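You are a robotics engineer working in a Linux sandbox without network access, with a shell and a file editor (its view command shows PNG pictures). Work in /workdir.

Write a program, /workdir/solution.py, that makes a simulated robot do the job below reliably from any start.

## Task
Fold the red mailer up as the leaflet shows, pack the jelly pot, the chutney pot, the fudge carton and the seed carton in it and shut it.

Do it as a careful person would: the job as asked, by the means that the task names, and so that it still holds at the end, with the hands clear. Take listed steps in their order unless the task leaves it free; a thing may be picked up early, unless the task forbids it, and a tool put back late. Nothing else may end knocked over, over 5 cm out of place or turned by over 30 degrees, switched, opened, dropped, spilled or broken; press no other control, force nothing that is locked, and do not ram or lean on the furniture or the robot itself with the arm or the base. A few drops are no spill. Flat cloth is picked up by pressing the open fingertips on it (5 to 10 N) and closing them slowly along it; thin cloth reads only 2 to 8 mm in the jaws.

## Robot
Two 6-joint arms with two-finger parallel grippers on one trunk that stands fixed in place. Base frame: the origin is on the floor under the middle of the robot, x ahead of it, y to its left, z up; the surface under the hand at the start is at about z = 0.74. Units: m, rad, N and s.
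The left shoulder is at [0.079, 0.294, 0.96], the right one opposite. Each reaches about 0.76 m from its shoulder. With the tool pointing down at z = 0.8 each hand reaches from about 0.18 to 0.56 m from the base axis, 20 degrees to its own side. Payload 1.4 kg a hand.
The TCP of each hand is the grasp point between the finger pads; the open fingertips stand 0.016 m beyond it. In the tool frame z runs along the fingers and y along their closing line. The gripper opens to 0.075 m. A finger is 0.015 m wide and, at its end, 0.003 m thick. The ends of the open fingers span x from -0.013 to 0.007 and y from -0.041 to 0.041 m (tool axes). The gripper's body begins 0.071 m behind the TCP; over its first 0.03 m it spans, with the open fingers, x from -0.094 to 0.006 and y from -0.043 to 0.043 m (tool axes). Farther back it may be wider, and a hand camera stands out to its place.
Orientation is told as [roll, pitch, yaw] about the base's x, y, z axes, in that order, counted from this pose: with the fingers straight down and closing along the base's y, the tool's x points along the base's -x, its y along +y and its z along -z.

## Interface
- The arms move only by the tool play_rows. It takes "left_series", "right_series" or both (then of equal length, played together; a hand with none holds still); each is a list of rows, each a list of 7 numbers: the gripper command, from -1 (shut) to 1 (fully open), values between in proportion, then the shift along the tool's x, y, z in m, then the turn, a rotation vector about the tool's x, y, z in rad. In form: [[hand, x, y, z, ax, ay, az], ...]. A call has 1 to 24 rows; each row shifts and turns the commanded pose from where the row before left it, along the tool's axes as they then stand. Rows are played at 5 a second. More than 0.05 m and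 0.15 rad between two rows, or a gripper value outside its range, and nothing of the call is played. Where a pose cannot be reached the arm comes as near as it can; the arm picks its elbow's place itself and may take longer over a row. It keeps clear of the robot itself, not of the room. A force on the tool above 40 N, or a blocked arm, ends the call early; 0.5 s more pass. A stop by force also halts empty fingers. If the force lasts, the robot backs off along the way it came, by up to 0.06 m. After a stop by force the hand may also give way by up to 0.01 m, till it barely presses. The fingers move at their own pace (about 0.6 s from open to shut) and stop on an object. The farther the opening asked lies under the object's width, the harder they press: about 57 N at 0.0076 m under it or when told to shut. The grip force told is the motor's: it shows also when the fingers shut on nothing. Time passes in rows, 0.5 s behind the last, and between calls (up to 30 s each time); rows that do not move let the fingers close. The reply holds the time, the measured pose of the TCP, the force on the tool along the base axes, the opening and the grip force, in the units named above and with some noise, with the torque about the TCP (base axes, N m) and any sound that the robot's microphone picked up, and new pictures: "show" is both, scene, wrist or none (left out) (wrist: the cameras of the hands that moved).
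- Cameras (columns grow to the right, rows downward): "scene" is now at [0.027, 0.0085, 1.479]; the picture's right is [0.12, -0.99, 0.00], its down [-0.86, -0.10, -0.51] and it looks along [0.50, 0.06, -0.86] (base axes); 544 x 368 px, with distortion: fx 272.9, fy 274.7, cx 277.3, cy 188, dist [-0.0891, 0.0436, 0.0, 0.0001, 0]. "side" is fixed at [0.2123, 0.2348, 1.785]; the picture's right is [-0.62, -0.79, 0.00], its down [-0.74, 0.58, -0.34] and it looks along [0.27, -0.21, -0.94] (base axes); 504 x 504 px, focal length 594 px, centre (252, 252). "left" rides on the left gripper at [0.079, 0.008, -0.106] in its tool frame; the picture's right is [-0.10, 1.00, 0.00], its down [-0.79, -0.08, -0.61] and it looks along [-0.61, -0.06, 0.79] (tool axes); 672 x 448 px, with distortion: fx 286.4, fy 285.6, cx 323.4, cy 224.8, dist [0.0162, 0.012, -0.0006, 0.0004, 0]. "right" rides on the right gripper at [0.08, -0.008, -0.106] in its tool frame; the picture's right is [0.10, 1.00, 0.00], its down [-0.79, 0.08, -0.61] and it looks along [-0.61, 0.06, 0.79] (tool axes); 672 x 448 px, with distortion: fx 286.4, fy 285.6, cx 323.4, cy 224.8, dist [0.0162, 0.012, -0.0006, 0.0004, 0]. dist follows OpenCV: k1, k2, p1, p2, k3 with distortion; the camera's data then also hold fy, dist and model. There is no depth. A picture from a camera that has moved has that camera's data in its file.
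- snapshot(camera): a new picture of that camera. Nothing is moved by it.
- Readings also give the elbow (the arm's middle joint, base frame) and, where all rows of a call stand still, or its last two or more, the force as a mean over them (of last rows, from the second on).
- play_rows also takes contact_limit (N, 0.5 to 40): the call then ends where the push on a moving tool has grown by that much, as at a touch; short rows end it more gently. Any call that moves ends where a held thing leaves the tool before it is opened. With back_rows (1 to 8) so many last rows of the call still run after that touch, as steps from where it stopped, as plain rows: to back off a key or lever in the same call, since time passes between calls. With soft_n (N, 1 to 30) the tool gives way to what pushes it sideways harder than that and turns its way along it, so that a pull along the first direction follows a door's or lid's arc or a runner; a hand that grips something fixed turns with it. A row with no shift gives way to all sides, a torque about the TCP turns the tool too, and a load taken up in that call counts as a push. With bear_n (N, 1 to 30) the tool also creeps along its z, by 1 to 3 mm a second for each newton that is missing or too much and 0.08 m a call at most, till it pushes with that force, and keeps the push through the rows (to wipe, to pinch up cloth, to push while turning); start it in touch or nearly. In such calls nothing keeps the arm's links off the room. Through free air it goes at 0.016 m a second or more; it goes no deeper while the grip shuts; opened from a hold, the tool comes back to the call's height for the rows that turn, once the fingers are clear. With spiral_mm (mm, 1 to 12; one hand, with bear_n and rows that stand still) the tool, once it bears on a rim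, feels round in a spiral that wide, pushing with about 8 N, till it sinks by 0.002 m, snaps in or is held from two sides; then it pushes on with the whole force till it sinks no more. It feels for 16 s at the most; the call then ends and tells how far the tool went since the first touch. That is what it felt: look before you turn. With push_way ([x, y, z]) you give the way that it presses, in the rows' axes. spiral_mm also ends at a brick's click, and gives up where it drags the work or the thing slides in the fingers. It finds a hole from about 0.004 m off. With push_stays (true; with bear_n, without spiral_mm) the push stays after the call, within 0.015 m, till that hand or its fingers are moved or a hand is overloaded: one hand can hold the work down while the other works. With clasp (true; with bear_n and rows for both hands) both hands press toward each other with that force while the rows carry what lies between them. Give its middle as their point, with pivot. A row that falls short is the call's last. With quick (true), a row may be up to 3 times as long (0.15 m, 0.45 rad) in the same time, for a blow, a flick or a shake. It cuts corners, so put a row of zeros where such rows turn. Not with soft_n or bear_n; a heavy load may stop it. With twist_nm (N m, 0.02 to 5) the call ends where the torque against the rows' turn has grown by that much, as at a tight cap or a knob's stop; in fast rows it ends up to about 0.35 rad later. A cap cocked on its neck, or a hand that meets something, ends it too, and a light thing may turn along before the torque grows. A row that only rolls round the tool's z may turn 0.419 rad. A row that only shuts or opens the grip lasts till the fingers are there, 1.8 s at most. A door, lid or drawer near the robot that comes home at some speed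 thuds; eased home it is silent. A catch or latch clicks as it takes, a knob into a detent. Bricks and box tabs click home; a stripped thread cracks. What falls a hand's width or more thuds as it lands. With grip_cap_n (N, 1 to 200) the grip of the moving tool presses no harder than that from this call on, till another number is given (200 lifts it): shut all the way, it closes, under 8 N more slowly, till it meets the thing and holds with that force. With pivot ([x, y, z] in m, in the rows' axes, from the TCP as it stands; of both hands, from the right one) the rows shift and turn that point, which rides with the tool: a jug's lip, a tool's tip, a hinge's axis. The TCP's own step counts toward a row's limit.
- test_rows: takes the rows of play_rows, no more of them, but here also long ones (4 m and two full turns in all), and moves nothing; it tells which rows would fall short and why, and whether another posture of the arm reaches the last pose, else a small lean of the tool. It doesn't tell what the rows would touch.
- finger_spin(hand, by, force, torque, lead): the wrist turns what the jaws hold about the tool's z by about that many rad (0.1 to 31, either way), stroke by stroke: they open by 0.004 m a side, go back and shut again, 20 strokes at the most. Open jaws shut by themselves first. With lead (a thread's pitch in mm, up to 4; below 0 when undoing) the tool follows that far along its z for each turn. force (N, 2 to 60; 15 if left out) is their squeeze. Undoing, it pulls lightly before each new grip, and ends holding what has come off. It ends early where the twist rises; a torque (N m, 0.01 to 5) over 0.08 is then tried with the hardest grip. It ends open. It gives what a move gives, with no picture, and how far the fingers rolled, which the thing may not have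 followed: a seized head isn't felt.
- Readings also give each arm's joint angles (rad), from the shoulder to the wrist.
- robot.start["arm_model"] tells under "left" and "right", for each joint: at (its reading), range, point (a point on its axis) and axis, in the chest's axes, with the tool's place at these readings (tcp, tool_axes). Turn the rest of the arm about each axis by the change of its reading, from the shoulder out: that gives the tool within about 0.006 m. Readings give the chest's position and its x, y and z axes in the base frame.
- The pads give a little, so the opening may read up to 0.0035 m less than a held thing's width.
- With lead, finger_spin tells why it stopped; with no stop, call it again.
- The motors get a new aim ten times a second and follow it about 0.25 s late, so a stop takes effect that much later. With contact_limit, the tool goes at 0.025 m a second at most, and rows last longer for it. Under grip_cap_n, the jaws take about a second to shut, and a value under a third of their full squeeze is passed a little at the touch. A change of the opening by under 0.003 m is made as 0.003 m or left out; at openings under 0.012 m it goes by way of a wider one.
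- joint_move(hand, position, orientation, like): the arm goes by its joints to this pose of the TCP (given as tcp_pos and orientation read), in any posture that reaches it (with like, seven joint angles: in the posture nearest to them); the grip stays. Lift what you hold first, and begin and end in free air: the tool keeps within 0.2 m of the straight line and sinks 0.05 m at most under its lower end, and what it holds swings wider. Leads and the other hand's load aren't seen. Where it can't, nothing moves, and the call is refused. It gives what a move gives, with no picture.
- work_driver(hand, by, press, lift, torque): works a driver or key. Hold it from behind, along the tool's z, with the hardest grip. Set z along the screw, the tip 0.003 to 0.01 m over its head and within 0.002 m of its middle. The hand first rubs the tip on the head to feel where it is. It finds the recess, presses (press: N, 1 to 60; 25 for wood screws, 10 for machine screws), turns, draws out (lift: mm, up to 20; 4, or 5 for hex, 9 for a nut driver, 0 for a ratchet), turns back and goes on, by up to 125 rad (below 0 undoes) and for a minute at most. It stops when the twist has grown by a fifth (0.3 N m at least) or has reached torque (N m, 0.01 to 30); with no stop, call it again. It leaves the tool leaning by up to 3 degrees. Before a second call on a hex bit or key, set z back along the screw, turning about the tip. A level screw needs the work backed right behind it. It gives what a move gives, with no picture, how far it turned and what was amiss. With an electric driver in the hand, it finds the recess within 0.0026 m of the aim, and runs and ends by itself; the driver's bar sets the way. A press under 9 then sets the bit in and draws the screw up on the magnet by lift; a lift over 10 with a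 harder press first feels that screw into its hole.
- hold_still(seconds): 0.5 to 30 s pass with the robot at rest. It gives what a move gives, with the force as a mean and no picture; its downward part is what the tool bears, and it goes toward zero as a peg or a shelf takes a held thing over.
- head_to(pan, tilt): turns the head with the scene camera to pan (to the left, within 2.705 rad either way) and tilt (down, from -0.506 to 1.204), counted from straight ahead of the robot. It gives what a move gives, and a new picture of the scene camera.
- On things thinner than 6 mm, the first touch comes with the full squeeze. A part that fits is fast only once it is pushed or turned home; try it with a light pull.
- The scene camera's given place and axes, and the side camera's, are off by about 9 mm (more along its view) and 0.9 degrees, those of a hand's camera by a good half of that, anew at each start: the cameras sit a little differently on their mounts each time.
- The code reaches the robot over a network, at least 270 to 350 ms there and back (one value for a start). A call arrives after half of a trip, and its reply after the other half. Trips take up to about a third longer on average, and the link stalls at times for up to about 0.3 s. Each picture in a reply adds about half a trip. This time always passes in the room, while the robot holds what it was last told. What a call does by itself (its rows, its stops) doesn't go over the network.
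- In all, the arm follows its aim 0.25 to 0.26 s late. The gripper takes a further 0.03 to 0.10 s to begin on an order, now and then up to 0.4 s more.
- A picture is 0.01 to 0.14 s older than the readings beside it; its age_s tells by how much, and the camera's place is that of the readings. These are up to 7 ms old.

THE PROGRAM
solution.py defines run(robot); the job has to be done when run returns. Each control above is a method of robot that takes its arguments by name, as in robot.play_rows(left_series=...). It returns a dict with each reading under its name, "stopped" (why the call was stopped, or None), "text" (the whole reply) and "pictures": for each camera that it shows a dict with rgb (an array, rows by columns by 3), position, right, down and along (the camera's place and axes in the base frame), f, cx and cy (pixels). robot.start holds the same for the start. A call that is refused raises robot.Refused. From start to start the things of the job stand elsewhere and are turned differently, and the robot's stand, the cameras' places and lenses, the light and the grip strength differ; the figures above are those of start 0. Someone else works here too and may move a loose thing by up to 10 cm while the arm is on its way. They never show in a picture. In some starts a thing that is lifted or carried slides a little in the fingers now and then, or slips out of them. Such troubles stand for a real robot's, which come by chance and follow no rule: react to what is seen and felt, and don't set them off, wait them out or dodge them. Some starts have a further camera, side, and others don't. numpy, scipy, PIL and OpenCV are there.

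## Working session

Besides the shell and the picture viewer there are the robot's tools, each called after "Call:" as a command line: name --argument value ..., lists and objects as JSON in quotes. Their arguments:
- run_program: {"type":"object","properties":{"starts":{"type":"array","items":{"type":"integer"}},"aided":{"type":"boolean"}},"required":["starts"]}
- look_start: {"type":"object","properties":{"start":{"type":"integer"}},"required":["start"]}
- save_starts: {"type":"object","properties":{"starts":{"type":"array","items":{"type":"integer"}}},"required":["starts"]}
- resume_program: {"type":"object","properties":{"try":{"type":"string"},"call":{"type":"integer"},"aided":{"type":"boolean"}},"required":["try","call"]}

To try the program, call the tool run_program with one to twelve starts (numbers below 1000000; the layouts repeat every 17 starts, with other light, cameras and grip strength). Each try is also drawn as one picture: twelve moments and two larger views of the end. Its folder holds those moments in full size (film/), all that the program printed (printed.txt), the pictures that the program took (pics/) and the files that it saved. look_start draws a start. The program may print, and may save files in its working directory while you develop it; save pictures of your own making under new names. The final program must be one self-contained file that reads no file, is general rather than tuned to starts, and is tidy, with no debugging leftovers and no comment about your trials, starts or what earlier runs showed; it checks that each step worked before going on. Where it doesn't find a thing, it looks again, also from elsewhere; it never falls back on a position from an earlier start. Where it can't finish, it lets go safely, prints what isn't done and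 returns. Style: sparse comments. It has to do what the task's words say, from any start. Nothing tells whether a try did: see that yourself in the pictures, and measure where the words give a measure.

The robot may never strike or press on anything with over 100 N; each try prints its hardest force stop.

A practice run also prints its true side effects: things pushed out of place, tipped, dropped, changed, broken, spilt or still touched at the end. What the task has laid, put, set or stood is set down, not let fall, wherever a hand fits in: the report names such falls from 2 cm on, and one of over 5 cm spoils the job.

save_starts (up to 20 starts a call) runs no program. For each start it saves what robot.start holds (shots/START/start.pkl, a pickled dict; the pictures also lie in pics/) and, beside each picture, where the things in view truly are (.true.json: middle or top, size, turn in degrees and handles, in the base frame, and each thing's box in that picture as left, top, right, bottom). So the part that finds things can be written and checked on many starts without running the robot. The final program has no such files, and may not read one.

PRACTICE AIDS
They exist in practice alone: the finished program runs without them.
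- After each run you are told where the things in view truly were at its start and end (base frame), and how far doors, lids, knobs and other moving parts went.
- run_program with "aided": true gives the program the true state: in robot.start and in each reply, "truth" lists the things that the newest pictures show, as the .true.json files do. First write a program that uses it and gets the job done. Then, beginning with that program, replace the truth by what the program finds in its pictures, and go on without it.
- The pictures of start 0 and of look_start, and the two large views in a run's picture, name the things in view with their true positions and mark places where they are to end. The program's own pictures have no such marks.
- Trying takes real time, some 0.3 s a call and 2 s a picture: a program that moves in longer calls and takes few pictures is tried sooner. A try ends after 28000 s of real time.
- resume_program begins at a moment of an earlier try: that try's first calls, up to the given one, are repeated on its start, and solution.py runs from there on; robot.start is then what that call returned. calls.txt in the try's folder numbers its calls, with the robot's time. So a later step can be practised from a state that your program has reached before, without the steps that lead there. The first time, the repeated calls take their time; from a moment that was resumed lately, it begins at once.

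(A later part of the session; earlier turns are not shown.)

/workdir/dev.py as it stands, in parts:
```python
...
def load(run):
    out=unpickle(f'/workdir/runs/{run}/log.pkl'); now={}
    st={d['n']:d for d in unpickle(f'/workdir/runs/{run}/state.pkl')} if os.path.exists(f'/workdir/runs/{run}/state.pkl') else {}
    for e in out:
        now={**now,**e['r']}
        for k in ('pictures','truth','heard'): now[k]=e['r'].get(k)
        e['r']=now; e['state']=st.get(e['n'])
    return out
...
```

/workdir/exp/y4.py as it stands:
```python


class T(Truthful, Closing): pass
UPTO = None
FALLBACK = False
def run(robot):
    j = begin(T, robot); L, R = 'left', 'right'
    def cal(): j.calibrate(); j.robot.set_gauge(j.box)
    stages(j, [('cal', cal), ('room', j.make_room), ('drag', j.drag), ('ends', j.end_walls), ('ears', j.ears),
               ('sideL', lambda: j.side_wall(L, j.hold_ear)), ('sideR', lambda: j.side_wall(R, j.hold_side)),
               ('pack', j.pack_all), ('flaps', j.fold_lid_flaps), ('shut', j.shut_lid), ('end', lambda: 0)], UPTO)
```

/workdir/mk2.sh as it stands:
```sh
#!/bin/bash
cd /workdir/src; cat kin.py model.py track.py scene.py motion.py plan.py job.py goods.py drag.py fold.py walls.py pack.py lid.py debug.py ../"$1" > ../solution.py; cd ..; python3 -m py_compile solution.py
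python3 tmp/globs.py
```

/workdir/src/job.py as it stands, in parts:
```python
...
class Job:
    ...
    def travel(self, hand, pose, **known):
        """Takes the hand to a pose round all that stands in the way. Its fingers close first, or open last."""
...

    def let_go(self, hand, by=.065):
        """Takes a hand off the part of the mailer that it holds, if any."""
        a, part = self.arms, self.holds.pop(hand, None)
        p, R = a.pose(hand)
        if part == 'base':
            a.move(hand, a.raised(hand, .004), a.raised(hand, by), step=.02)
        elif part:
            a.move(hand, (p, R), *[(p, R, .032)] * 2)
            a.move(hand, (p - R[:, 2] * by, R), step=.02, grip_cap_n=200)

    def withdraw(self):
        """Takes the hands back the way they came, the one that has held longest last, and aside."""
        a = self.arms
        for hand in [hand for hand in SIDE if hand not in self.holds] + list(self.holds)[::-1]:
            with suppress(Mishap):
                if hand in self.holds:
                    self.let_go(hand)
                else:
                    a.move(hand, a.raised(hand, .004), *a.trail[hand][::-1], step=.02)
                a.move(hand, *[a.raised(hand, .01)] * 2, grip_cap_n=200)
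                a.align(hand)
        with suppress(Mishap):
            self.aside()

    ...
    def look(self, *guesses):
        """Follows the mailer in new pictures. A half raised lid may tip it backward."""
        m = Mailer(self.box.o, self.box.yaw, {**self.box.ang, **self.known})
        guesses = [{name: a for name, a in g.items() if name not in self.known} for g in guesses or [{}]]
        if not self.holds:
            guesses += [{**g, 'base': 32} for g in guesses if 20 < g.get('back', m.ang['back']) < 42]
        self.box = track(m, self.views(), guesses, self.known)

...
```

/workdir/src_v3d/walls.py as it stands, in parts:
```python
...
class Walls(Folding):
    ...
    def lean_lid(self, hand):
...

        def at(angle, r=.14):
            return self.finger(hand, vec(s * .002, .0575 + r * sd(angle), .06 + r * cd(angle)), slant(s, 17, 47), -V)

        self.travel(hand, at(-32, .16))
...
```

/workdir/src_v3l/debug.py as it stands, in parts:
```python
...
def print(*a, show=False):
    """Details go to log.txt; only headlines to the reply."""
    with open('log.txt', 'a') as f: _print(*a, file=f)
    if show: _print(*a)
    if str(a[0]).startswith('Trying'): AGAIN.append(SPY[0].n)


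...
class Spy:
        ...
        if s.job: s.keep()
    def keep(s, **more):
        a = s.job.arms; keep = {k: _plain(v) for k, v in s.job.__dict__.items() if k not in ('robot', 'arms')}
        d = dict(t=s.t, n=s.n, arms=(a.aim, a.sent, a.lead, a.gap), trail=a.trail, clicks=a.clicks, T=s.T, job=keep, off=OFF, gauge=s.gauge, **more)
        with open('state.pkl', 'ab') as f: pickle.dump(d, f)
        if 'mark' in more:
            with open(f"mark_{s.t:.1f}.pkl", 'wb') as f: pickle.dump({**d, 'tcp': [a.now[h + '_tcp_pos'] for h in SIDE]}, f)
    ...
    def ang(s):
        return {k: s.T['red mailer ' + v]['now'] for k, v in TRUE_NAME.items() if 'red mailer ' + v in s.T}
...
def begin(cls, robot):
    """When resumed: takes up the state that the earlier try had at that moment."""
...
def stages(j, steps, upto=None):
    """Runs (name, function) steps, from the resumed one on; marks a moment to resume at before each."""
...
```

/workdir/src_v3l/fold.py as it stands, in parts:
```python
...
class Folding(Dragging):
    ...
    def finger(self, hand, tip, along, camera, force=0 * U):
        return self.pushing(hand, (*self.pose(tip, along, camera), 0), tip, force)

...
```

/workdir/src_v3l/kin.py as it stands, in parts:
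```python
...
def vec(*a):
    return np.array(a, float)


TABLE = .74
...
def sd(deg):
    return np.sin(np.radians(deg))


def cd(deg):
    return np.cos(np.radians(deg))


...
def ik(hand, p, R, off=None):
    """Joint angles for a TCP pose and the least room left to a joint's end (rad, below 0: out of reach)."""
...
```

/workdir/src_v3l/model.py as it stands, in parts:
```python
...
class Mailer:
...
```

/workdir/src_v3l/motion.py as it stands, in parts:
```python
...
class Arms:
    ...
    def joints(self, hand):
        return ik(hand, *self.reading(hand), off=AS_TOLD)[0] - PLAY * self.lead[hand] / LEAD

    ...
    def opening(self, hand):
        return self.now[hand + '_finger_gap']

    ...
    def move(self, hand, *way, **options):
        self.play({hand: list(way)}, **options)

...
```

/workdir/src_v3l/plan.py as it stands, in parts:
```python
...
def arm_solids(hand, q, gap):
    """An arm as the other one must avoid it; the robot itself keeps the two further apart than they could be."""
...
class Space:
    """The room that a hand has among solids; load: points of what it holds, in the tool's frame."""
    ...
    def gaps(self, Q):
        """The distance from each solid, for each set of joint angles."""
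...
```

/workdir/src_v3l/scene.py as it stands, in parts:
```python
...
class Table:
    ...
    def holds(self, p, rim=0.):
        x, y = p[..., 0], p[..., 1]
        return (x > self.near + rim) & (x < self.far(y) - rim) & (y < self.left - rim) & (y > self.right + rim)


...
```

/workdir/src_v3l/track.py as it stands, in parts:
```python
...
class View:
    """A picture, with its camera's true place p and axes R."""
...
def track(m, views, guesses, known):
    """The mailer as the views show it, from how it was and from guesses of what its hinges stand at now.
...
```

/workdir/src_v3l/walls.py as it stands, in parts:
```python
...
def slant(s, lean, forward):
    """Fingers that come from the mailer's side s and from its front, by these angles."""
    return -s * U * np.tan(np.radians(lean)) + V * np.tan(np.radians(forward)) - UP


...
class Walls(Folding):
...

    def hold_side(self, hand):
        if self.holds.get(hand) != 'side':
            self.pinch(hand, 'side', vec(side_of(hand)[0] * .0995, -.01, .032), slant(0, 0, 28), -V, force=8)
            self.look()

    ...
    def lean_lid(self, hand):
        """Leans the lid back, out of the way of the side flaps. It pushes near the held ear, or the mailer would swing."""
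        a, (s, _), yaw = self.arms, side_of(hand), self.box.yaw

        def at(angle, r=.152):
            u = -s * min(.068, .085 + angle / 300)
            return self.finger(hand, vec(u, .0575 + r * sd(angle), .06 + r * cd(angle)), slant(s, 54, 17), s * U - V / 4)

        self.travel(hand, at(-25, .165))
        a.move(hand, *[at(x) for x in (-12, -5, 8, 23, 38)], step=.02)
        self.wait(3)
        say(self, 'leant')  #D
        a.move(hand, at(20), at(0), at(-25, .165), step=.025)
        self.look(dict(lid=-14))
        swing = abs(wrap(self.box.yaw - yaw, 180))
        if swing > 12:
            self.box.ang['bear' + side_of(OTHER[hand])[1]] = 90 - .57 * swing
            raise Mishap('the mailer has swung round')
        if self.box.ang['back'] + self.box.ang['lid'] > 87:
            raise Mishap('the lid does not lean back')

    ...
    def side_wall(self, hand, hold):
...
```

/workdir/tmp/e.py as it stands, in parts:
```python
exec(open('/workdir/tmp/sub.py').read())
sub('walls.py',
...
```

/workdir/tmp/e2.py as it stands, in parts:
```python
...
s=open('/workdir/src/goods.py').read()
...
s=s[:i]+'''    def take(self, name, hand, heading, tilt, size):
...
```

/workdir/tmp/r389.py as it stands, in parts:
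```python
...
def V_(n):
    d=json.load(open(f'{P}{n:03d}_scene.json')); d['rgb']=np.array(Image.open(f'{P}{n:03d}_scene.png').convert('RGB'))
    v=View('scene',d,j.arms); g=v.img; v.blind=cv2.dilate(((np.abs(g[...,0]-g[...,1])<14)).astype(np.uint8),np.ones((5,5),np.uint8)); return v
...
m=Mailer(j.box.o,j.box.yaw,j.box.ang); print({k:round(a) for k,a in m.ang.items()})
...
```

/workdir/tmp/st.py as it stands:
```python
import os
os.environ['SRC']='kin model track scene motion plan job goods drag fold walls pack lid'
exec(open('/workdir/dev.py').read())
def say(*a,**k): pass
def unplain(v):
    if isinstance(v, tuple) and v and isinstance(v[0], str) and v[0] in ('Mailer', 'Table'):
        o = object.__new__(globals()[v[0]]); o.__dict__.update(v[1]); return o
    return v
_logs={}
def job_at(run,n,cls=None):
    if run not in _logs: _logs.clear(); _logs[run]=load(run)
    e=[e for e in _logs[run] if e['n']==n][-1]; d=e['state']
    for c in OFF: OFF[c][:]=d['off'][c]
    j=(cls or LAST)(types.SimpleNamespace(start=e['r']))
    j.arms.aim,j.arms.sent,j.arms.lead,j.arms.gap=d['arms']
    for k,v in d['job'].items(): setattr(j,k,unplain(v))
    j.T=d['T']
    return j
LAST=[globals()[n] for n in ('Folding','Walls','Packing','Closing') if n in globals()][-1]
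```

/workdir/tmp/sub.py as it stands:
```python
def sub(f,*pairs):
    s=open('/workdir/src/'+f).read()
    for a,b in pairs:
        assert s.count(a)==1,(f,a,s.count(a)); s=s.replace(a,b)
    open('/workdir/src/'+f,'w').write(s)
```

```bash
cd /workdir && cat src/lid.py src/pack.py
```

```text
def coming(s, azimuth, tilt):
    """Fingers and camera of a hand that comes from the mailer's side s (azimuth 0) or from its front (90)."""
    out = s * U * cd(azimuth) - V * sd(azimuth)
    return leaning(out, tilt), out


# A stroke at a wing: its angle, and the azimuth that the fingers come from.
WING = ((-24, -12), (0, -14), (25, -9), (50, 4), (75, 20), (100, 37), (125, 52), (152, 66))
# Wedging the tuck flap: the lid's angle and the flap's, the opening, and the push on the flap and on the lid.
WEDGE = ((0, 85, .053, 2.5), (0, 100, .053, 4.5), (0, 100, .035, 4.5), (0, 114, .035, 6.5), (15, 114, .035, 6, 1), (30, 114, .035, 5, 2))


class Closing(Packing):
    def tuck_grip(self, hand, lid=0, tuck=0, out=0., down=0):
        s, _ = side_of(hand)
        along = vec(-s * sd(38), -cd(38), 0)
        tip, _ = self.on_panel('tuck', (s * .028, .256, CARD / 2), lid=lid, tuck=tuck)
        along = rx(90 + max(lid + tuck, 4 * (lid < 0))) @ along
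        return self.pushing(hand, self.pose(tip - along * out, along, s * U), tip, vec(0, sd(lid) * .8, -1) * down)

    def hold_tuck(self, hand):
        """Takes the lid by its tuck flap and holds it upright."""
        a = self.arms

        def grip(out=0.):
            return self.tuck_grip(hand, self.box.ang['lid'], self.box.ang['tuck'], out)

        if self.holds.get(hand) == 'tuck':
            return
        if self.holds.get(OTHER[hand]) == 'tuck':
            self.aside(OTHER[hand])
            self.look(dict(lid=-10))
        self.approach(hand, lambda: (*grip(.05), .05))
        a.move(hand, grip(.047))
        a.settle(hand)
        a.move(hand, grip(), step=.02)
        self.holds[hand] = 'tuck'
        a.move(hand, *[(*grip(), gap) for gap in (.012, .012, 0, 0, 0)], self.tuck_grip(hand, down=5), step=.02)
        self.look(dict(lid=0, tuck=0))
        say(self, 'tuck held', [hand])  #D
        self.check_hold(hand)

    def wing(self, hand):
        a, (s, letter) = self.arms, side_of(hand)
        name = 'wing' + letter
        self.keep_in_place(.011)
        self.hold_tuck(OTHER[hand])
        askew = max(0, 1.5 * s * wrap(self.box.yaw + 90, 180))
        stages = [(angle, *coming(s, azimuth + askew, 50)) for angle, azimuth in from_behind(WING, self.box.ang[name])]

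        def beside(stage, r):
            return self.at_flap(hand, name, (s * (.092 + r), .183), *stage)

        self.travel(hand, beside(stages[0], .066))
        a.move(hand, beside(stages[0], .037))
        a.settle(hand)
        felt = self.bend(hand, name, (s * .129, .183), 3.2, stages[1:], 5)
        if np.mean([felt.get(angle, 0) for angle in (75, 100, 125)]) > 1.5:
            self.known[name] = 94
        a.move(hand, beside((55, *coming(s, 8, 50)), .05), beside((50, *coming(s, 5, 50)), .1), step=.02)

    def turn_tuck(self, hand='right'):
        """Turns the held tuck flap over; the lid leans back to add to what the wrist can turn."""
        a = self.arms
        self.keep_in_place(.015)
        self.hold_tuck(hand)
        self.hold_front(OTHER[hand])
        for lid, tuck in ((0, 30), (-8, 65), (-22, 97), (-35, 112), (-45, 124)):
            a.move(hand, self.tuck_grip(hand, lid, tuck, down=2))
            say(self, f'turn {lid} {tuck}', [hand])  #D
        self.wait(6)
        a.move(hand, *[self.tuck_grip(hand, lid, tuck, down=1) for lid, tuck in ((-30, 105), (-10, 84), (3, 74))])
        say(self, 'back', [hand])  #D
        self.let_go(hand, .05)

    def fork(self, hand, lid, tuck, gap, inward=0., closing=0., up=0., r=.035):
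        """The open hand with its front fingertip on the tuck flap and its rear one behind the lid."""
        s, pitch = side_of(hand)[0], rx(max(0, lid - 30))
        tip = self.on_panel('tuck', (s * .02, .232 + r, -.001), tuck=tuck, lid=lid)[0] + UP * up
        pose = self.pose(tip + pitch @ V * gap / 2, pitch @ slant(s, 35, 0), s * U)
        return self.pushing(hand, (*pose, gap), tip, rx(lid) @ vec(0, -closing, -inward))

    def in_fork(self, hand):
        """The angles of the lid and the tuck flap, as the fingertips that lie on them tell them."""
        a = self.arms
        front, rear = sorted((self.box.local(a.point(hand, TIP + (.005, y * a.opening(hand), 0))) for y in (-.5, .5)), key=lambda p: p[1])

        def angle(tip, hinge, **angles):
            _, v, z = tip - self.on_panel('lid', (0, hinge, CARD / 2), **angles)[0]
            return np.degrees(np.arctan2(-v, z) + CARD / 2 / np.hypot(v, z))

        lid = angle(rear, .1172)
        tuck = (angle(front, .232, lid=lid) - lid) % 360
        say(self, f'fork {lid:.0f} {tuck:.0f} {np.round(front * 1e3)}', [hand])  #D
        if a.opening(hand) > a.gap[hand] + .006:
            raise Mishap('the tuck flap has sprung out of the fingers')
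        return lid, tuck

    def wedge(self, hand):
        """Bends the tuck flap well over and wedges it and the lid between the fingers."""
        a = self.arms

        def over(up):
            return self.fork(hand, self.box.ang['lid'], self.box.ang['tuck'], .055, up=up, r=.04)

        self.approach(hand, lambda: over(.04))
        a.move(hand, over(.012))
        a.settle(hand)
        a.move(hand, over(0), step=.01)
        for lid, *stage in WEDGE:
            a.move(hand, *[self.fork(hand, max(lid, self.box.ang['lid']), *stage)] * 2, step=.01)
            self.in_fork(hand)  #D

    def swing_lid(self, hand):
        """Swings the wedged lid down till the tuck flap is behind the front wall."""
        a, m, (start, tuck), closing = self.arms, self.box, self.in_fork(hand), 2.
        (p, R), tip, hinge = a.pose(hand), a.point(hand), m.world(self.on_panel('lid', (0, .1172, CARD / 2))[0])
        if not 105 < tuck < 150:
            raise Mishap('the tuck flap is not wedged')
        for lid in np.linspace(start, 72, 6)[[1, 2, 3, 4, 5, 5]]:
            turn = m.R @ rx(lid - start) @ m.R.T
            goal = hinge + turn @ (tip - hinge)
            pose = self.pushing(hand, (hinge + turn @ (p - hinge), turn @ R), m.local(goal), rx(lid) @ vec(0, -closing, -2))
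            a.move(hand, pose, pose, step=.01)
            closing = np.clip(closing - .8 * a.lacking(hand, goal) @ m.R @ rx(lid) @ V, 0, 4.5)
            self.in_fork(hand)  #D
        if self.in_fork(hand)[0] < 64:
            raise Mishap('the lid does not come down')

    def on_lid(self, hand, z, force=0., u=.05):
        s, _ = side_of(hand)
        return self.finger(hand, vec(s * u, -.02, z), *coming(s, 15, 45), -UP * force)

    def shut(self, hand='right'):
        a, other = self.arms, OTHER[hand]
        self.keep_in_place()
        self.travel(other, self.on_lid(other, .13, u=.17))
        self.wedge(hand)
        self.swing_lid(hand)
        a.move(other, self.on_lid(other, .115), self.on_lid(other, .08, 3), step=.015)
        say(self, 'over')  #D
        p, R = a.pose(hand)
        a.move(hand, (p - R[:, 2] * .005, R, .04), (p - R[:, 2] * .08, R), step=.012)
        a.trail[hand] = []
        say(self, 'out')  #D
        for z, f in ((.07, 4), (.061, 5), (.061, 10)):
            a.move(other, *[self.on_lid(other, z, f)] * 2, step=.01)
            say(self, f'press {f}', [other])  #D
        self.wait(4)
        a.move(other, self.on_lid(other, .065), self.on_lid(other, .12), self.on_lid(other, .13, u=.17), step=.02)
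        a.trail[other] = []
        self.aside(hand)

    def fold_lid_flaps(self):
        for hand in ('right', 'left'):
            name = 'wing' + side_of(hand)[1]
            self.fold(name, 84, lambda: self.wing(hand), {name: 92})
        self.fold('tuck', 60, self.turn_tuck, dict(lid=0, tuck=68))

    def shut_lid(self):
        self.until(lambda: self.box.ang['lid'] > 84, self.shut, 'the lid does not stay shut',
                   dict(lid=90, tuck=90), dict(lid=53, tuck=60), dict(lid=20, tuck=70), dict(lid=60, tuck=0))
        self.aside()


class Packing(Walls):
    def check_tray(self, hand, name):
        """Counts a good as packed if the hand's camera shows one more label in the tray."""
        slot, view, cell = SLOTS_IN_TRAY[name][0][-1], self.view(hand), .002
        us, vs = np.arange(-.09, .09, cell), np.arange(-.056, .056, cell)
        grid = np.stack(np.broadcast_arrays(us[:, None], vs, CARD + GOODS[name][0][2]), -1)
        px = view.project(self.box.world(grid))
        pale = (redness(view.sample(px)) < RED) & view.sees(px)
        spots = grid[cv2.erode(pale.astype(np.uint8), np.ones((8, 8)), borderValue=0) > 0][:, :2]
        for other in self.packed.values():
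            spots = spots[(np.linalg.norm(spots - other, axis=1) > .036) | (np.linalg.norm(spots - slot, axis=1) < .01)]
        if len(spots) > 8:
            nearest = spots[np.linalg.norm(spots - slot, axis=1).argmin()]
            self.packed[name] = spots[np.linalg.norm(spots - nearest, axis=1) < .025].mean(0)
        print(name, 'packed', len(spots), self.packed.get(name), self.box.local(self.robot.true(self.robot.T[name]['centre'])) if name in self.robot.T else '')  #D

    def pack(self, name):
        spots, tilts = SLOTS_IN_TRAY[name]
        slot = spots[-1]
        hand = 'left' if slot[0] < 0 else 'right'

        def place():
            self.look()
            return [self.box.world((*spot, CARD)) for spot in spots], self.box.yaw + 90

        if not self.find_goods(name) or (np.abs(self.box.local(self.goods[name][0])[:2]) < (.1, .056)).all():
            self.travel(hand, (*gripping(name, self.box.world((slot[0], -.01, CARD)), self.box.yaw + 90, 28, .11), .05))
        elif ways := self.grips(name, tilts):
            hand = ways[0][0]
            self.carry(name, ways[0], place, .085)
        else:
            return self.park(name)
        self.check_tray(hand, name)
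        self.aside(hand)

    def pack_all(self):
        self.aside()
        self.look()
        self.face_robot(.011)
        for name in SLOTS_IN_TRAY:
            self.until(lambda: name in self.packed, lambda: self.pack(name), f'the {name} is not packed', tries=6)
```

```bash
cd /workdir && cat > tmp/r389c.py <<'E'
exec(open('/workdir/tmp/st.py').read())
for run,n in (('100_start355',442),):
    j=job_at(run,n); hand='left'; s=-1
    print(j.box.o,j.box.yaw,j.box.ang['back'],j.box.ang['lid'])
    def at(angle, r, umax=.068):
        u = -s * min(umax, .085 + angle / 300)
        return j.finger(hand, vec(u, .0575 + r * sd(angle), .06 + r * cd(angle)), slant(s, 54, 17), s * U - V / 4)
    sp=Space(hand,0,arm_solids('right',j.arms.joints('right'),j.arms.opening('right')))
    for r,um in ((.152,.068),(.146,.064),(.14,.068),(.14,.062),(.135,.062),(.2,.062)):
        print(r,um,[(round(sp.gaps(np.array([ik(hand,*at(x,r,um)[:2])[0]])).min()*1e3), round(ik(hand,*at(x,r,um)[:2])[1],2)) for x in (-25,-12,-5,8,23,38)])
E
python3 tmp/r389c.py; grep -h "leant" runs/09[5-9]*/log.txt runs/100*/log.txt | cut -c1-160 | tail -24
```

```text
[0.404 0.005 0.74 ] -89.62507833283284 89.1921667775199 8.253660349299658
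0.152 0.068 [(21, np.float64(0.89)), (16, np.float64(0.93)), (11, np.float64(0.94)), (32, np.float64(0.87)), (63, np.float64(0.64)), (79, np.float64(0.39))]
0.146 0.064 [(23, np.float64(0.89)), (13, np.float64(0.93)), (11, np.float64(0.94)), (33, np.float64(0.9)), (62, np.float64(0.69)), (75, np.float64(0.46))]
0.14 0.068 [(24, np.float64(0.89)), (10, np.float64(0.92)), (6, np.float64(0.94)), (29, np.float64(0.91)), (57, np.float64(0.71)), (68, np.float64(0.5))]
0.14 0.062 [(24, np.float64(0.89)), (10, np.float64(0.92)), (10, np.float64(0.93)), (32, np.float64(0.91)), (60, np.float64(0.73)), (71, np.float64(0.52))]
0.135 0.062 [(26, np.float64(0.88)), (7, np.float64(0.92)), (9, np.float64(0.93)), (30, np.float64(0.91)), (58, np.float64(0.76)), (67, np.float64(0.57))]
0.2 0.062 [(15, np.float64(0.91)), (13, np.float64(0.93)), (31, np.float64(0.94)), (61, np.float64(0.66)), (92, np.float64(0.25)), (116, np.float64(-0.21))]
#403 leant l[ 71 143 187] F[ 0.3  1.6 -1.4] g0 r[100  17  30] F[ 0.1 -0.9 -8.6] g2 | M[ 0 -3  2] y-1 t0 | lid=-34 tuck=-2
#454 leant l[ 71 144 194] F[-0.2  1.2 -1.6] g0 r[99 21 27] F[ 0.6 -1.1 -8. ] g2 | M[-7  9  2] y-5 t0 | lid=-32 tuck=-3 bearR=83
#404 leant l[ 71 143 188] F[ 1.   2.  -1.8] g0 r[100  18  28] F[ 0.1 -0.2 -9.6] g2 | M[-2 -3  2] y-1 t0 | lid=-34 tuck=-2 bearR=89
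#404 leant l[ 72 143 188] F[ 0.2  1.5 -1.2] g0 r[100  17  29] F[-0.  -0.2 -9.4] g2 | M[-1 -1  2] y-2 t0 | lid=-33 tuck=-2
#446 leant l[ 72 145 185] F[ 0.9  1.6 -1.4] g0 r[102  18  27] F[ 0.8 -2.2 -6.1] g2 | M[-7 15  2] y-10 t0 | lid=-33 tuck=-3 bearR=80
#423 leant l[ 74 140 188] F[-0.4  1.4 -0.2] g0 r[101  18  25] F[ 1.  -1.7 -6.9] g2 | M[2 0 1] y0 t0 | lid=-33 tuck=-2
#418 leant l[ 72 143 186] F[-1.7  0.1  0.7] g0 r[98 21 25] F[ 1.1 -1.1 -6.7] g2 | M[1 0 2] y2 t0 | lid=-32 tuck=-2 bearR=91
```

```bash
cd /workdir && cp -r src src_v3m && python3 - <<'E'
exec(open('/workdir/tmp/sub.py').read())
sub('walls.py',
("""        def at(angle, r=.152):
            u = -s * min(.068, .085 + angle / 300)
""","""        def at(angle, r=.14):
            u = -s * min(.062, .085 + angle / 300)
"""),
("""        self.travel(hand, at(-25, .165))
        a.move(hand, *[at(x) for x in (-12, -5, 8, 23, 38)], step=.02)
""","""        self.travel(hand, at(-27, .155))
        a.move(hand, at(-13, .146), *[at(x) for x in (-5, 8, 23, 38)], step=.02)
"""),
("""        a.move(hand, at(20), at(0), at(-25, .165), step=.025)
""","""        a.move(hand, at(20), at(7, .15), at(2, .19), at(-25, .19), step=.025)
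        a.trail[hand] = []
"""),
("""    def hold_side(self, hand):
""","""    def let_go(self, hand, by=.065):
        if self.holds.get(hand) == 'ear' and 'back' not in self.known:  # the back wall springs open
            self.box.ang.update(back=71, lid=min(8, self.box.ang['lid']))
        super().let_go(hand, by)

    def hold_side(self, hand):
"""))
E
sed -i 's/^UPTO = .*/UPTO = "sideL"/' exp/y4.py; cat mk2.sh; grep -n "known" src/*.py | grep -v "^src/track" | cut -c1-170; ls marks | head
```

```text
#!/bin/bash
cd /workdir/src; cat kin.py model.py track.py scene.py motion.py plan.py job.py goods.py drag.py fold.py walls.py pack.py lid.py debug.py ../"$1" > ../solution.py; cd ..; python3 -m py_compile solution.py
python3 tmp/globs.py
src/fold.py:44:        R, shift = frames({**self.box.ang, **self.known, **angles})[name]
src/job.py:26:        self.known = {'base': 0.}
src/job.py:48:    def travel(self, hand, pose, **known):
src/job.py:51:        a, carrying = self.arms, 'load' in known
src/job.py:53:        corners = self.space(hand, None if carrying else gap, **known).route(a.joints(hand), ik(hand, *pose[:2])[0])
src/job.py:106:        m = Mailer(self.box.o, self.box.yaw, {**self.box.ang, **self.known})
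src/job.py:107:        guesses = [{name: a for name, a in g.items() if name not in self.known} for g in guesses or [{}]]
src/job.py:110:        self.box = track(m, self.views(), guesses, self.known)
src/lid.py:61:            self.known[name] = 94
src/scene.py:75:    What the other known goods cover does not count."""
src/walls.py:77:        if self.holds.get(hand) == 'ear' and 'back' not in self.known:  # the back wall springs open
src/walls.py:141:        self.known['front'] = 88
src/walls.py:281:            return a.clicks > clicks or (names[1] in self.known and self.box.ang[names[0]] > 74)
src/walls.py:290:                if names[1] in self.known:
src/walls.py:291:                    del self.known[names[1]], self.known[names[2]]
src/walls.py:300:                    self.known.update(zip(names[1:], (86, 94)))
src/walls.py:307:        self.known.update(zip(names, (89.6, 86, 94)), **dict.fromkeys(('front', 'back', 'fear' + letter, 'bear' + letter), 89.4))
044_start9_478.4.pkl
073_start231_846.3.pkl
073_start231_847.8.pkl
084_start239_867.3.pkl
```

```bash
cd /workdir && python3 - <<'E'
exec(open('/workdir/tmp/sub.py').read())
sub('walls.py',
("""    def let_go(self, hand, by=.065):
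        if self.holds.get(hand) == 'ear' and 'back' not in self.known:  # the back wall springs open
            self.box.ang.update(back=71, lid=min(8, self.box.ang['lid']))
        super().let_go(hand, by)
""","""    def withdraw(self):
        \"\"\"The back wall may spring open when its ear is let go.\"\"\"
        held = 'ear' in self.holds.values()
        super().withdraw()
        if held:
            self.look({}, dict(back=71, lid=min(8, self.box.ang['lid'])))
"""))
E
cat > tmp/r389d.py <<'E'
exec(open('/workdir/tmp/r389.py').read().split("for n in (404")[0])
import time
shut=dict(outerL=90,topL=82,innerL=98); sprung=dict(outerL=58,topL=38,innerL=66)
known={'base':0.,'front':88}
for prior in ((85,25),(89,9),(89,-14)):
  for n in (459,477):
    g=Mailer((.384,.011,TABLE),-91,{**m.ang,'back':prior[0],'lid':prior[1]}); t0=time.time()
    g=track(g,[V_(n)],[{},dict(back=71,lid=min(8,prior[1]))],known)
    print(prior,n,g.o[:2].round(3),round(g.yaw,1),round(g.share,2),{k:round(a) for k,a in g.ang.items() if abs(a)>2},round(time.time()-t0))
L=load('100_start355')
for n in (480,488,489):
    e=[e for e in L if e['n']==n][-1]
    if 'scene' not in (e['r'].get('pictures') or {}): continue
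    k=job_at('100_start355',n); v=View('scene',e['r']['pictures']['scene'],k.arms)
    g=track(k.box,[v],[{},dict(back=71,lid=min(8,k.box.ang['lid']))],known)
    print(n,k.box.ang['back'],{k:round(a) for k,a in g.ang.items() if abs(a)>2})
E
python3 tmp/r389d.py
```

```text
[ 0.374 -0.045  0.74 ] -123.97515107096301 0.7289719626168224 [-0.     0.002  0.004 -0.002 -0.001  0.001]
{'base': 0, 'front': 88, 'back': 71, 'lid': 8, 'tuck': 0, 'fearR': 100, 'bearR': 89, 'outerR': 0, 'topR': 0, 'innerR': 0, 'wingR': 0, 'fearL': 101, 'bearL': 92, 'outerL': 0, 'topL': 0, 'innerL': 0, 'wingL': 0}
(85, 25) 459 [0.44  0.021] -120.2 0.74 {'front': 88, 'back': 72, 'lid': 6, 'fearR': 98, 'bearR': 88, 'fearL': 100, 'bearL': 92} 25
(85, 25) 477 [0.383 0.003] -89.6 0.67 {'front': 88, 'back': 69, 'lid': 7, 'fearR': 100, 'bearR': 89, 'fearL': 99, 'bearL': 91} 1
(89, 9) 459 [0.44  0.021] -120.2 0.74 {'front': 88, 'back': 72, 'lid': 6, 'fearR': 98, 'bearR': 88, 'fearL': 100, 'bearL': 92} 28
(89, 9) 477 [0.383 0.003] -89.6 0.67 {'front': 88, 'back': 69, 'lid': 7, 'fearR': 100, 'bearR': 89, 'fearL': 99, 'bearL': 91} 0
(89, -14) 459 [0.441 0.022] -120.1 0.73 {'front': 88, 'back': 84, 'lid': -12, 'fearR': 98, 'bearR': 89, 'fearL': 100, 'bearL': 92} 25
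(89, -14) 477 [0.383 0.003] -89.6 0.7 {'front': 88, 'back': 81, 'lid': -12, 'fearR': 100, 'bearR': 87, 'fearL': 99, 'bearL': 92} 0
489 92.56903477064718 {'front': 88, 'back': 92, 'lid': -20, 'fearR': 99, 'bearR': 88, 'fearL': 98, 'bearL': 93, 'outerL': 91, 'topL': 86, 'innerL': 94}
```

```bash
cd /workdir && cat > exp/y5.py <<'E'


class T(Truthful, Closing):
    missed = False
    def lean_lid(s, hand):
        if s.missed: return super().lean_lid(hand)
        s.missed = True
        real = s.finger
        def high(h, tip, *a, **k):
            v, z = tip[1] - .0575, tip[2] - .06
            if v > .03: tip = tip + vec(0, v, z) * .33
            return real(h, tip, *a, **k)
        s.finger = high
        try: return super().lean_lid(hand)
        finally: del s.finger
UPTO = 'sideL'
FALLBACK = False
def run(robot):
    j = begin(T, robot); L, R = 'left', 'right'
    stages(j, [('sideL', lambda: j.side_wall(L, j.hold_ear)), ('end', lambda: 0)], UPTO)
E
sed -i 's/def keep(s, \*\*more):/def keep(s, **more):/; s/if k not in (.robot., .arms.)}/if k not in ("robot", "arms", "finger")}/' src/debug.py; grep -n "keep = " src/debug.py; ./mk2.sh exp/y5.py
```

```text
37:        a = s.job.arms; keep = {k: _plain(v) for k, v in s.job.__dict__.items() if k not in ("robot", "arms", "finger")}
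undefined globals []
```

Call:
resume_program --try "095_start331" --call 385 --aided true

```text
start 331: the program ran to its end; ended at 957 s after 94 calls; force stops 0; side effects: gift mailer right back ear is still touched; picture: runs/102_start331/film.png
truly, at the start (base frame, m): red mailer middle [0.421, 0.074, 0.741], turned -48.0 degrees; jelly pot middle [0.365, 0.292, 0.756], turned -144.0 degrees; red mailer inside top [0.424, 0.077, 0.743], turned -48.0 degrees; chutney pot middle [0.322, 0.499, 0.756], turned 95.0 degrees; fudge carton middle [0.319, -0.263, 0.75], turned -34.0 degrees; seed carton middle [0.497, -0.318, 0.749], turned -112.0 degrees; red mailer front wall middle [0.356, 0.016, 0.741], turned to 0.0 degrees (shut 90.0, open 0.0); red mailer right front ear middle [0.44, -0.078, 0.741], turned to -0.0 degrees (shut 90.0, open 0.0); red mailer left back ear middle [0.402, 0.226, 0.741], turned to 0.0 degrees (shut 90.0, open 0.0); red mailer left wall top middle [0.312, 0.197, 0.741], turned to 0.0 degrees (shut 90.0, open 0.0); red mailer left outer wall middle [0.333, 0.173, 0.741], turned to -0.0 degrees (shut 90.0, open 0.0); red mailer left inner wall middle [0.29, 0.221, 0.741], turned to 0.0 degrees (shut 90.0, open 0.0); red mailer left lid wing middle [0.477, 0.276, 0.741], turned to 0.0 degrees (shut 90.0, open 0.0); red mailer left front ear middle [0.273, 0.111, 0.741], turned to -0.0 degrees (shut 90.0, open 0.0); red mailer back wall middle [0.487, 0.133, 0.741], turned to -0.0 degrees (shut 90.0, open 0.0); red mailer right outer wall middle [0.51, -0.025, 0.741], turned to -0.0 degrees (shut 90.0, open 0.0)
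truly, at the end (base frame, m): red mailer middle [0.407, -0.005, 0.742], turned -86.0 degrees; jelly pot middle [0.434, 0.447, 0.756], turned -120.0 degrees; red mailer inside top [0.411, -0.005, 0.743], turned -86.0 degrees; seed carton middle [0.402, -0.454, 0.749], turned 156.0 degrees; red mailer right back ear middle [0.447, -0.102, 0.77], turned to 91.6 degrees (shut 90.0, open 0.0); red mailer right front ear middle [0.38, -0.103, 0.77], turned to 98.7 degrees (shut 90.0, open 0.0); red mailer right outer wall middle [0.416, -0.137, 0.742], turned to 0.7 degrees (shut 90.0, open 0.0); red mailer left wall top middle [0.4, 0.095, 0.799], turned to 93.7 degrees (shut 90.0, open 0.0); red mailer right wall top middle [0.419, -0.17, 0.742], turned to 0.8 degrees (shut 90.0, open 0.0); red mailer left inner wall middle [0.4, 0.091, 0.771], turned to 85.6 degrees (shut 90.0, open 0.0); red mailer left front ear middle [0.366, 0.092, 0.77], turned to 89.5 degrees (shut 90.0, open 0.0); red mailer left outer wall middle [0.4, 0.098, 0.771], turned to 89.5 degrees (shut 90.0, open 0.0); red mailer left lid wing middle [0.477, 0.113, 0.855], turned to -1.4 degrees (shut 90.0, open 0.0); red mailer left back ear middle [0.433, 0.097, 0.77], turned to 89.5 degrees (shut 90.0, open 0.0); red mailer right lid wing middle [0.493, -0.113, 0.855], turned to 0.2 degrees (shut 90.0, open 0.0); red mailer right inner wall middle [0.421, -0.201, 0.743], turned to 0.6 degrees (shut 90.0, open 0.0)
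truly, parts that move: red mailer front wall turns from 90 (shut) to 0 (open) degrees: 0 at the start, 0 to 144.1 on the way, 86.1 at the end; red mailer right front ear turns from 90 (shut) to 0 (open) degrees: -0 at the start, -21.7 to 167 on the way, 98.7 at the end; red mailer left back ear turns from 90 (shut) to 0 (open) degrees: 0 at the start, -6.5 to 150.8 on the way, 89.5 at the end; red mailer left wall top turns from 90 (shut) to 0 (open) degrees: 0 at the start, 0 to 98.5 on the way, 93.7 at the end; red mailer left outer wall turns from 90 (shut) to 0 (open) degrees: -0 at the start, -0 to 89.9 on the way, 89.5 at the end; red mailer left inner wall turns from 90 (shut) to 0 (open) degrees: 0 at the start, 0 to 109 on the way, 85.6 at the end; red mailer left lid wing turns from 90 (shut) to 0 (open) degrees: 0 at the start, -4.2 to 0.2 on the way, -1.4 at the end; red mailer left front ear turns from 90 (shut) to 0 (open) degrees: -0 at the start, -21.7 to 168 on the way, 89.5 at the end
sideL@386 | again [407] wrong [] t 955 real 409 front=86 back=89 lid=-16 fearR=99 bearR=92 fearL=90 bearL=90 outerL=90 topL=94 innerL=86
```

```bash
cd /workdir; ./lg 102_start331 sideL | cut -c1-190 | head -40
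```

```text
== sideL@386
 look#392 d[1 0] y0.1 sh0.72 0s 
#396 pinch r[101 31 37] F[0.2 -0.4 1.6] g2 | M[2 0 2] | front=86 bearR=89
#397 ear held r[101 19 26] F[0.7 -1.9 -6.3] g2 | M[2 0 2] y-1 t0 | back=89
 look#399 d[0 4] y0.3 sh0.62 0s 
#403 leant l[61 172 214] F[0.5 0.2 -0.7] g0 r[99 14 26] F[0.7 -1.6 -6.9] g2 | M[0 -4 1] | lid=2
 look#407 d[1 1] y0.4 sh0.63 0s 
Trying again: the lid does not lean back
 at roll:1894 hold_ear:1678 lean_lid:2268 lean_lid:1773
 look#416 d[1 2] y0.0 sh0.74 0s 
 look#417 d[1 2] y0.0 sh0.75 1s 
 look#422 d[1 1] y0.3 sh0.73 0s 
#425 pinch r[99 26 33] F[-0 0.5 -0.5] g2 |  back=81
#426 ear held r[99 21 27] F[0.4 -0.3 -8.5] g2 |  back=89
 look#428 d[0 2] y0.9 sh0.66 0s 
#432 leant l[69 135 175] F[-0.3 1.5 -1 ] g0 r[100 18 27] F[0.4 -0.1 -9 ] g2 | M[-1 -1 2] y-2 t0 | lid=-33
 look#436 d[0 2] y1.2 sh0.68 1s 
#440 tipped l[-244 0 11] F[-0.2 -0 0.1] g0 r[104 15 34] F[-0.6 1.7 -1.3] g2 | M[1 -8 12] y-0 t5 | back=87 lid=-16 outerR=3
#442 down l[-207 0 8] F[0.4 -0.7 -0.1] g0 r[102 16 27] F[0.5 -0.1 -8.6] g2 | M[2 -6 2] | back=89 outerR=1 outerL=8 topL=4 innerL=4
 look#445 d[-1 2] y1.2 sh0.55 0s outerL=8+7 
 look#449 d[-0 1] y0.1 sh0.60 1s 
#449 upright l[-125 9 87] F[2.6 0.7 -2.2] g39 |  bearR=93 outerL=84 topL=7 innerL=6
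#450 rolled l[-85 2 36] F[-2.1 -3.6 1.1] g40 | M[10 -15 1] y8 t0 | bearR=101 fearL=92 outerL=90 topL=98 innerL=38
#451 deep l[-85 2 18] F[-0.7 -0.7 -1.9] g28 | M[10 -15 1] y8 t0 | innerL=61 wingL=-4
#452 squeeze 0.028 l[-86 3 18] F[-0.8 -0.5 0.5] g29 | M[10 -15 2] y8 t0 | fearL=91
 >>#453 ['stopped in row 2 (left hand): the held thing left the tool; the commanded pose is now the measured one']
#454 squeeze 0.022 l[-89 6 19] F[-0.4 -0.6 -0.3] g21 | M[9 -13 2] y7 t0 | topL=85 innerL=81
 >>#455 ['stopped in row 2 (left hand): the held thing left the tool; the commanded pose is now the measured one']
#456 squeeze 0.016 l[-97 13 21] F[0.7 -1.8 -0.2] g14 | M[2 -10 2] y5 t0 | bearR=97 topL=72 innerL=102 wingL=-2
#457 squeeze 0.011 l[-98 13 21] F[0.8 -1.2 -1.2] g14 | M[2 -10 2] y5 t0 | 
#458 squeeze 0 l[-104 12 20] F[0.4 -1.4 -0.4] g10 | M[-4 -11 2] y4 t0 | topL=70 innerL=109
#459 squeeze 0 l[-105 12 20] F[-0.1 -2 1.9] g9 | M[-5 -11 2] y4 t0 | bearR=95 topL=72
 >>#460 ['heard: click, click']
#461 dragged l[-107 14 12] F[-1.2 2.6 -12 ] g9 | M[-5 -11 1] y4 t0 | topL=81 innerL=100
 look#466 d[1 3] y-0.1 sh0.53 1s outerL=90+9 fearL=90+12 topL=81-20 
#466 let go l[-102 -21 76] F[-0.7 0 1.5] g32 | M[-1 -3 2] | bearR=93
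 look#470 d[1 2] y0.7 sh0.55 0s fearL=90+12 
#474 press l[-91 -12 56] F[-0.4 -0.8 -16.5] g0 | M[-1 -2 2] y-1 t0 | topL=95 innerL=86
#475 seated l[-91 -12 56] F[-0.4 -0.8 -16.4] g0 | M[-1 -2 2] y-1 t0 | 
 look#479 d[1 3] y0.8 sh0.50 1s bearL=90-6 outerL=90+7 fearL=90+13 topL=94-8 innerL=86+8 
```

```bash
cd /workdir && sed -i 's/^UPTO = .*/UPTO = None/' exp/y4.py && ./mkfinal.sh && python3 tmp/undef.py; cp solution.py final_103.py; diff final_101.py solution.py; grep -nE "#D|pickle|open\(|say\(|truth" solution.py | head; wc -l solution.py
```

```text
undefined globals []
unused globals ['run']
unused methods []
unknown self attrs []
1656a1657,1663
>     def withdraw(self):
>         """The back wall may spring open when its ear is let go."""
>         held = 'ear' in self.holds.values()
>         super().withdraw()
>         if held:
>             self.look({}, dict(back=71, lid=min(8, self.box.ang['lid'])))
> 
1726,1727c1733,1734
<         def at(angle, r=.152):
<             u = -s * min(.068, .085 + angle / 300)
---
>         def at(angle, r=.14):
>             u = -s * min(.062, .085 + angle / 300)
1730,1731c1737,1738
<         self.travel(hand, at(-25, .165))
<         a.move(hand, *[at(x) for x in (-12, -5, 8, 23, 38)], step=.02)
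---
>         self.travel(hand, at(-27, .155))
>         a.move(hand, at(-13, .146), *[at(x) for x in (-5, 8, 23, 38)], step=.02)
1733c1740,1741
<         a.move(hand, at(20), at(0), at(-25, .165), step=.025)
---
>         a.move(hand, at(20), at(7, .15), at(2, .19), at(-25, .19), step=.025)
>         a.trail[hand] = []
2097 solution.py
```

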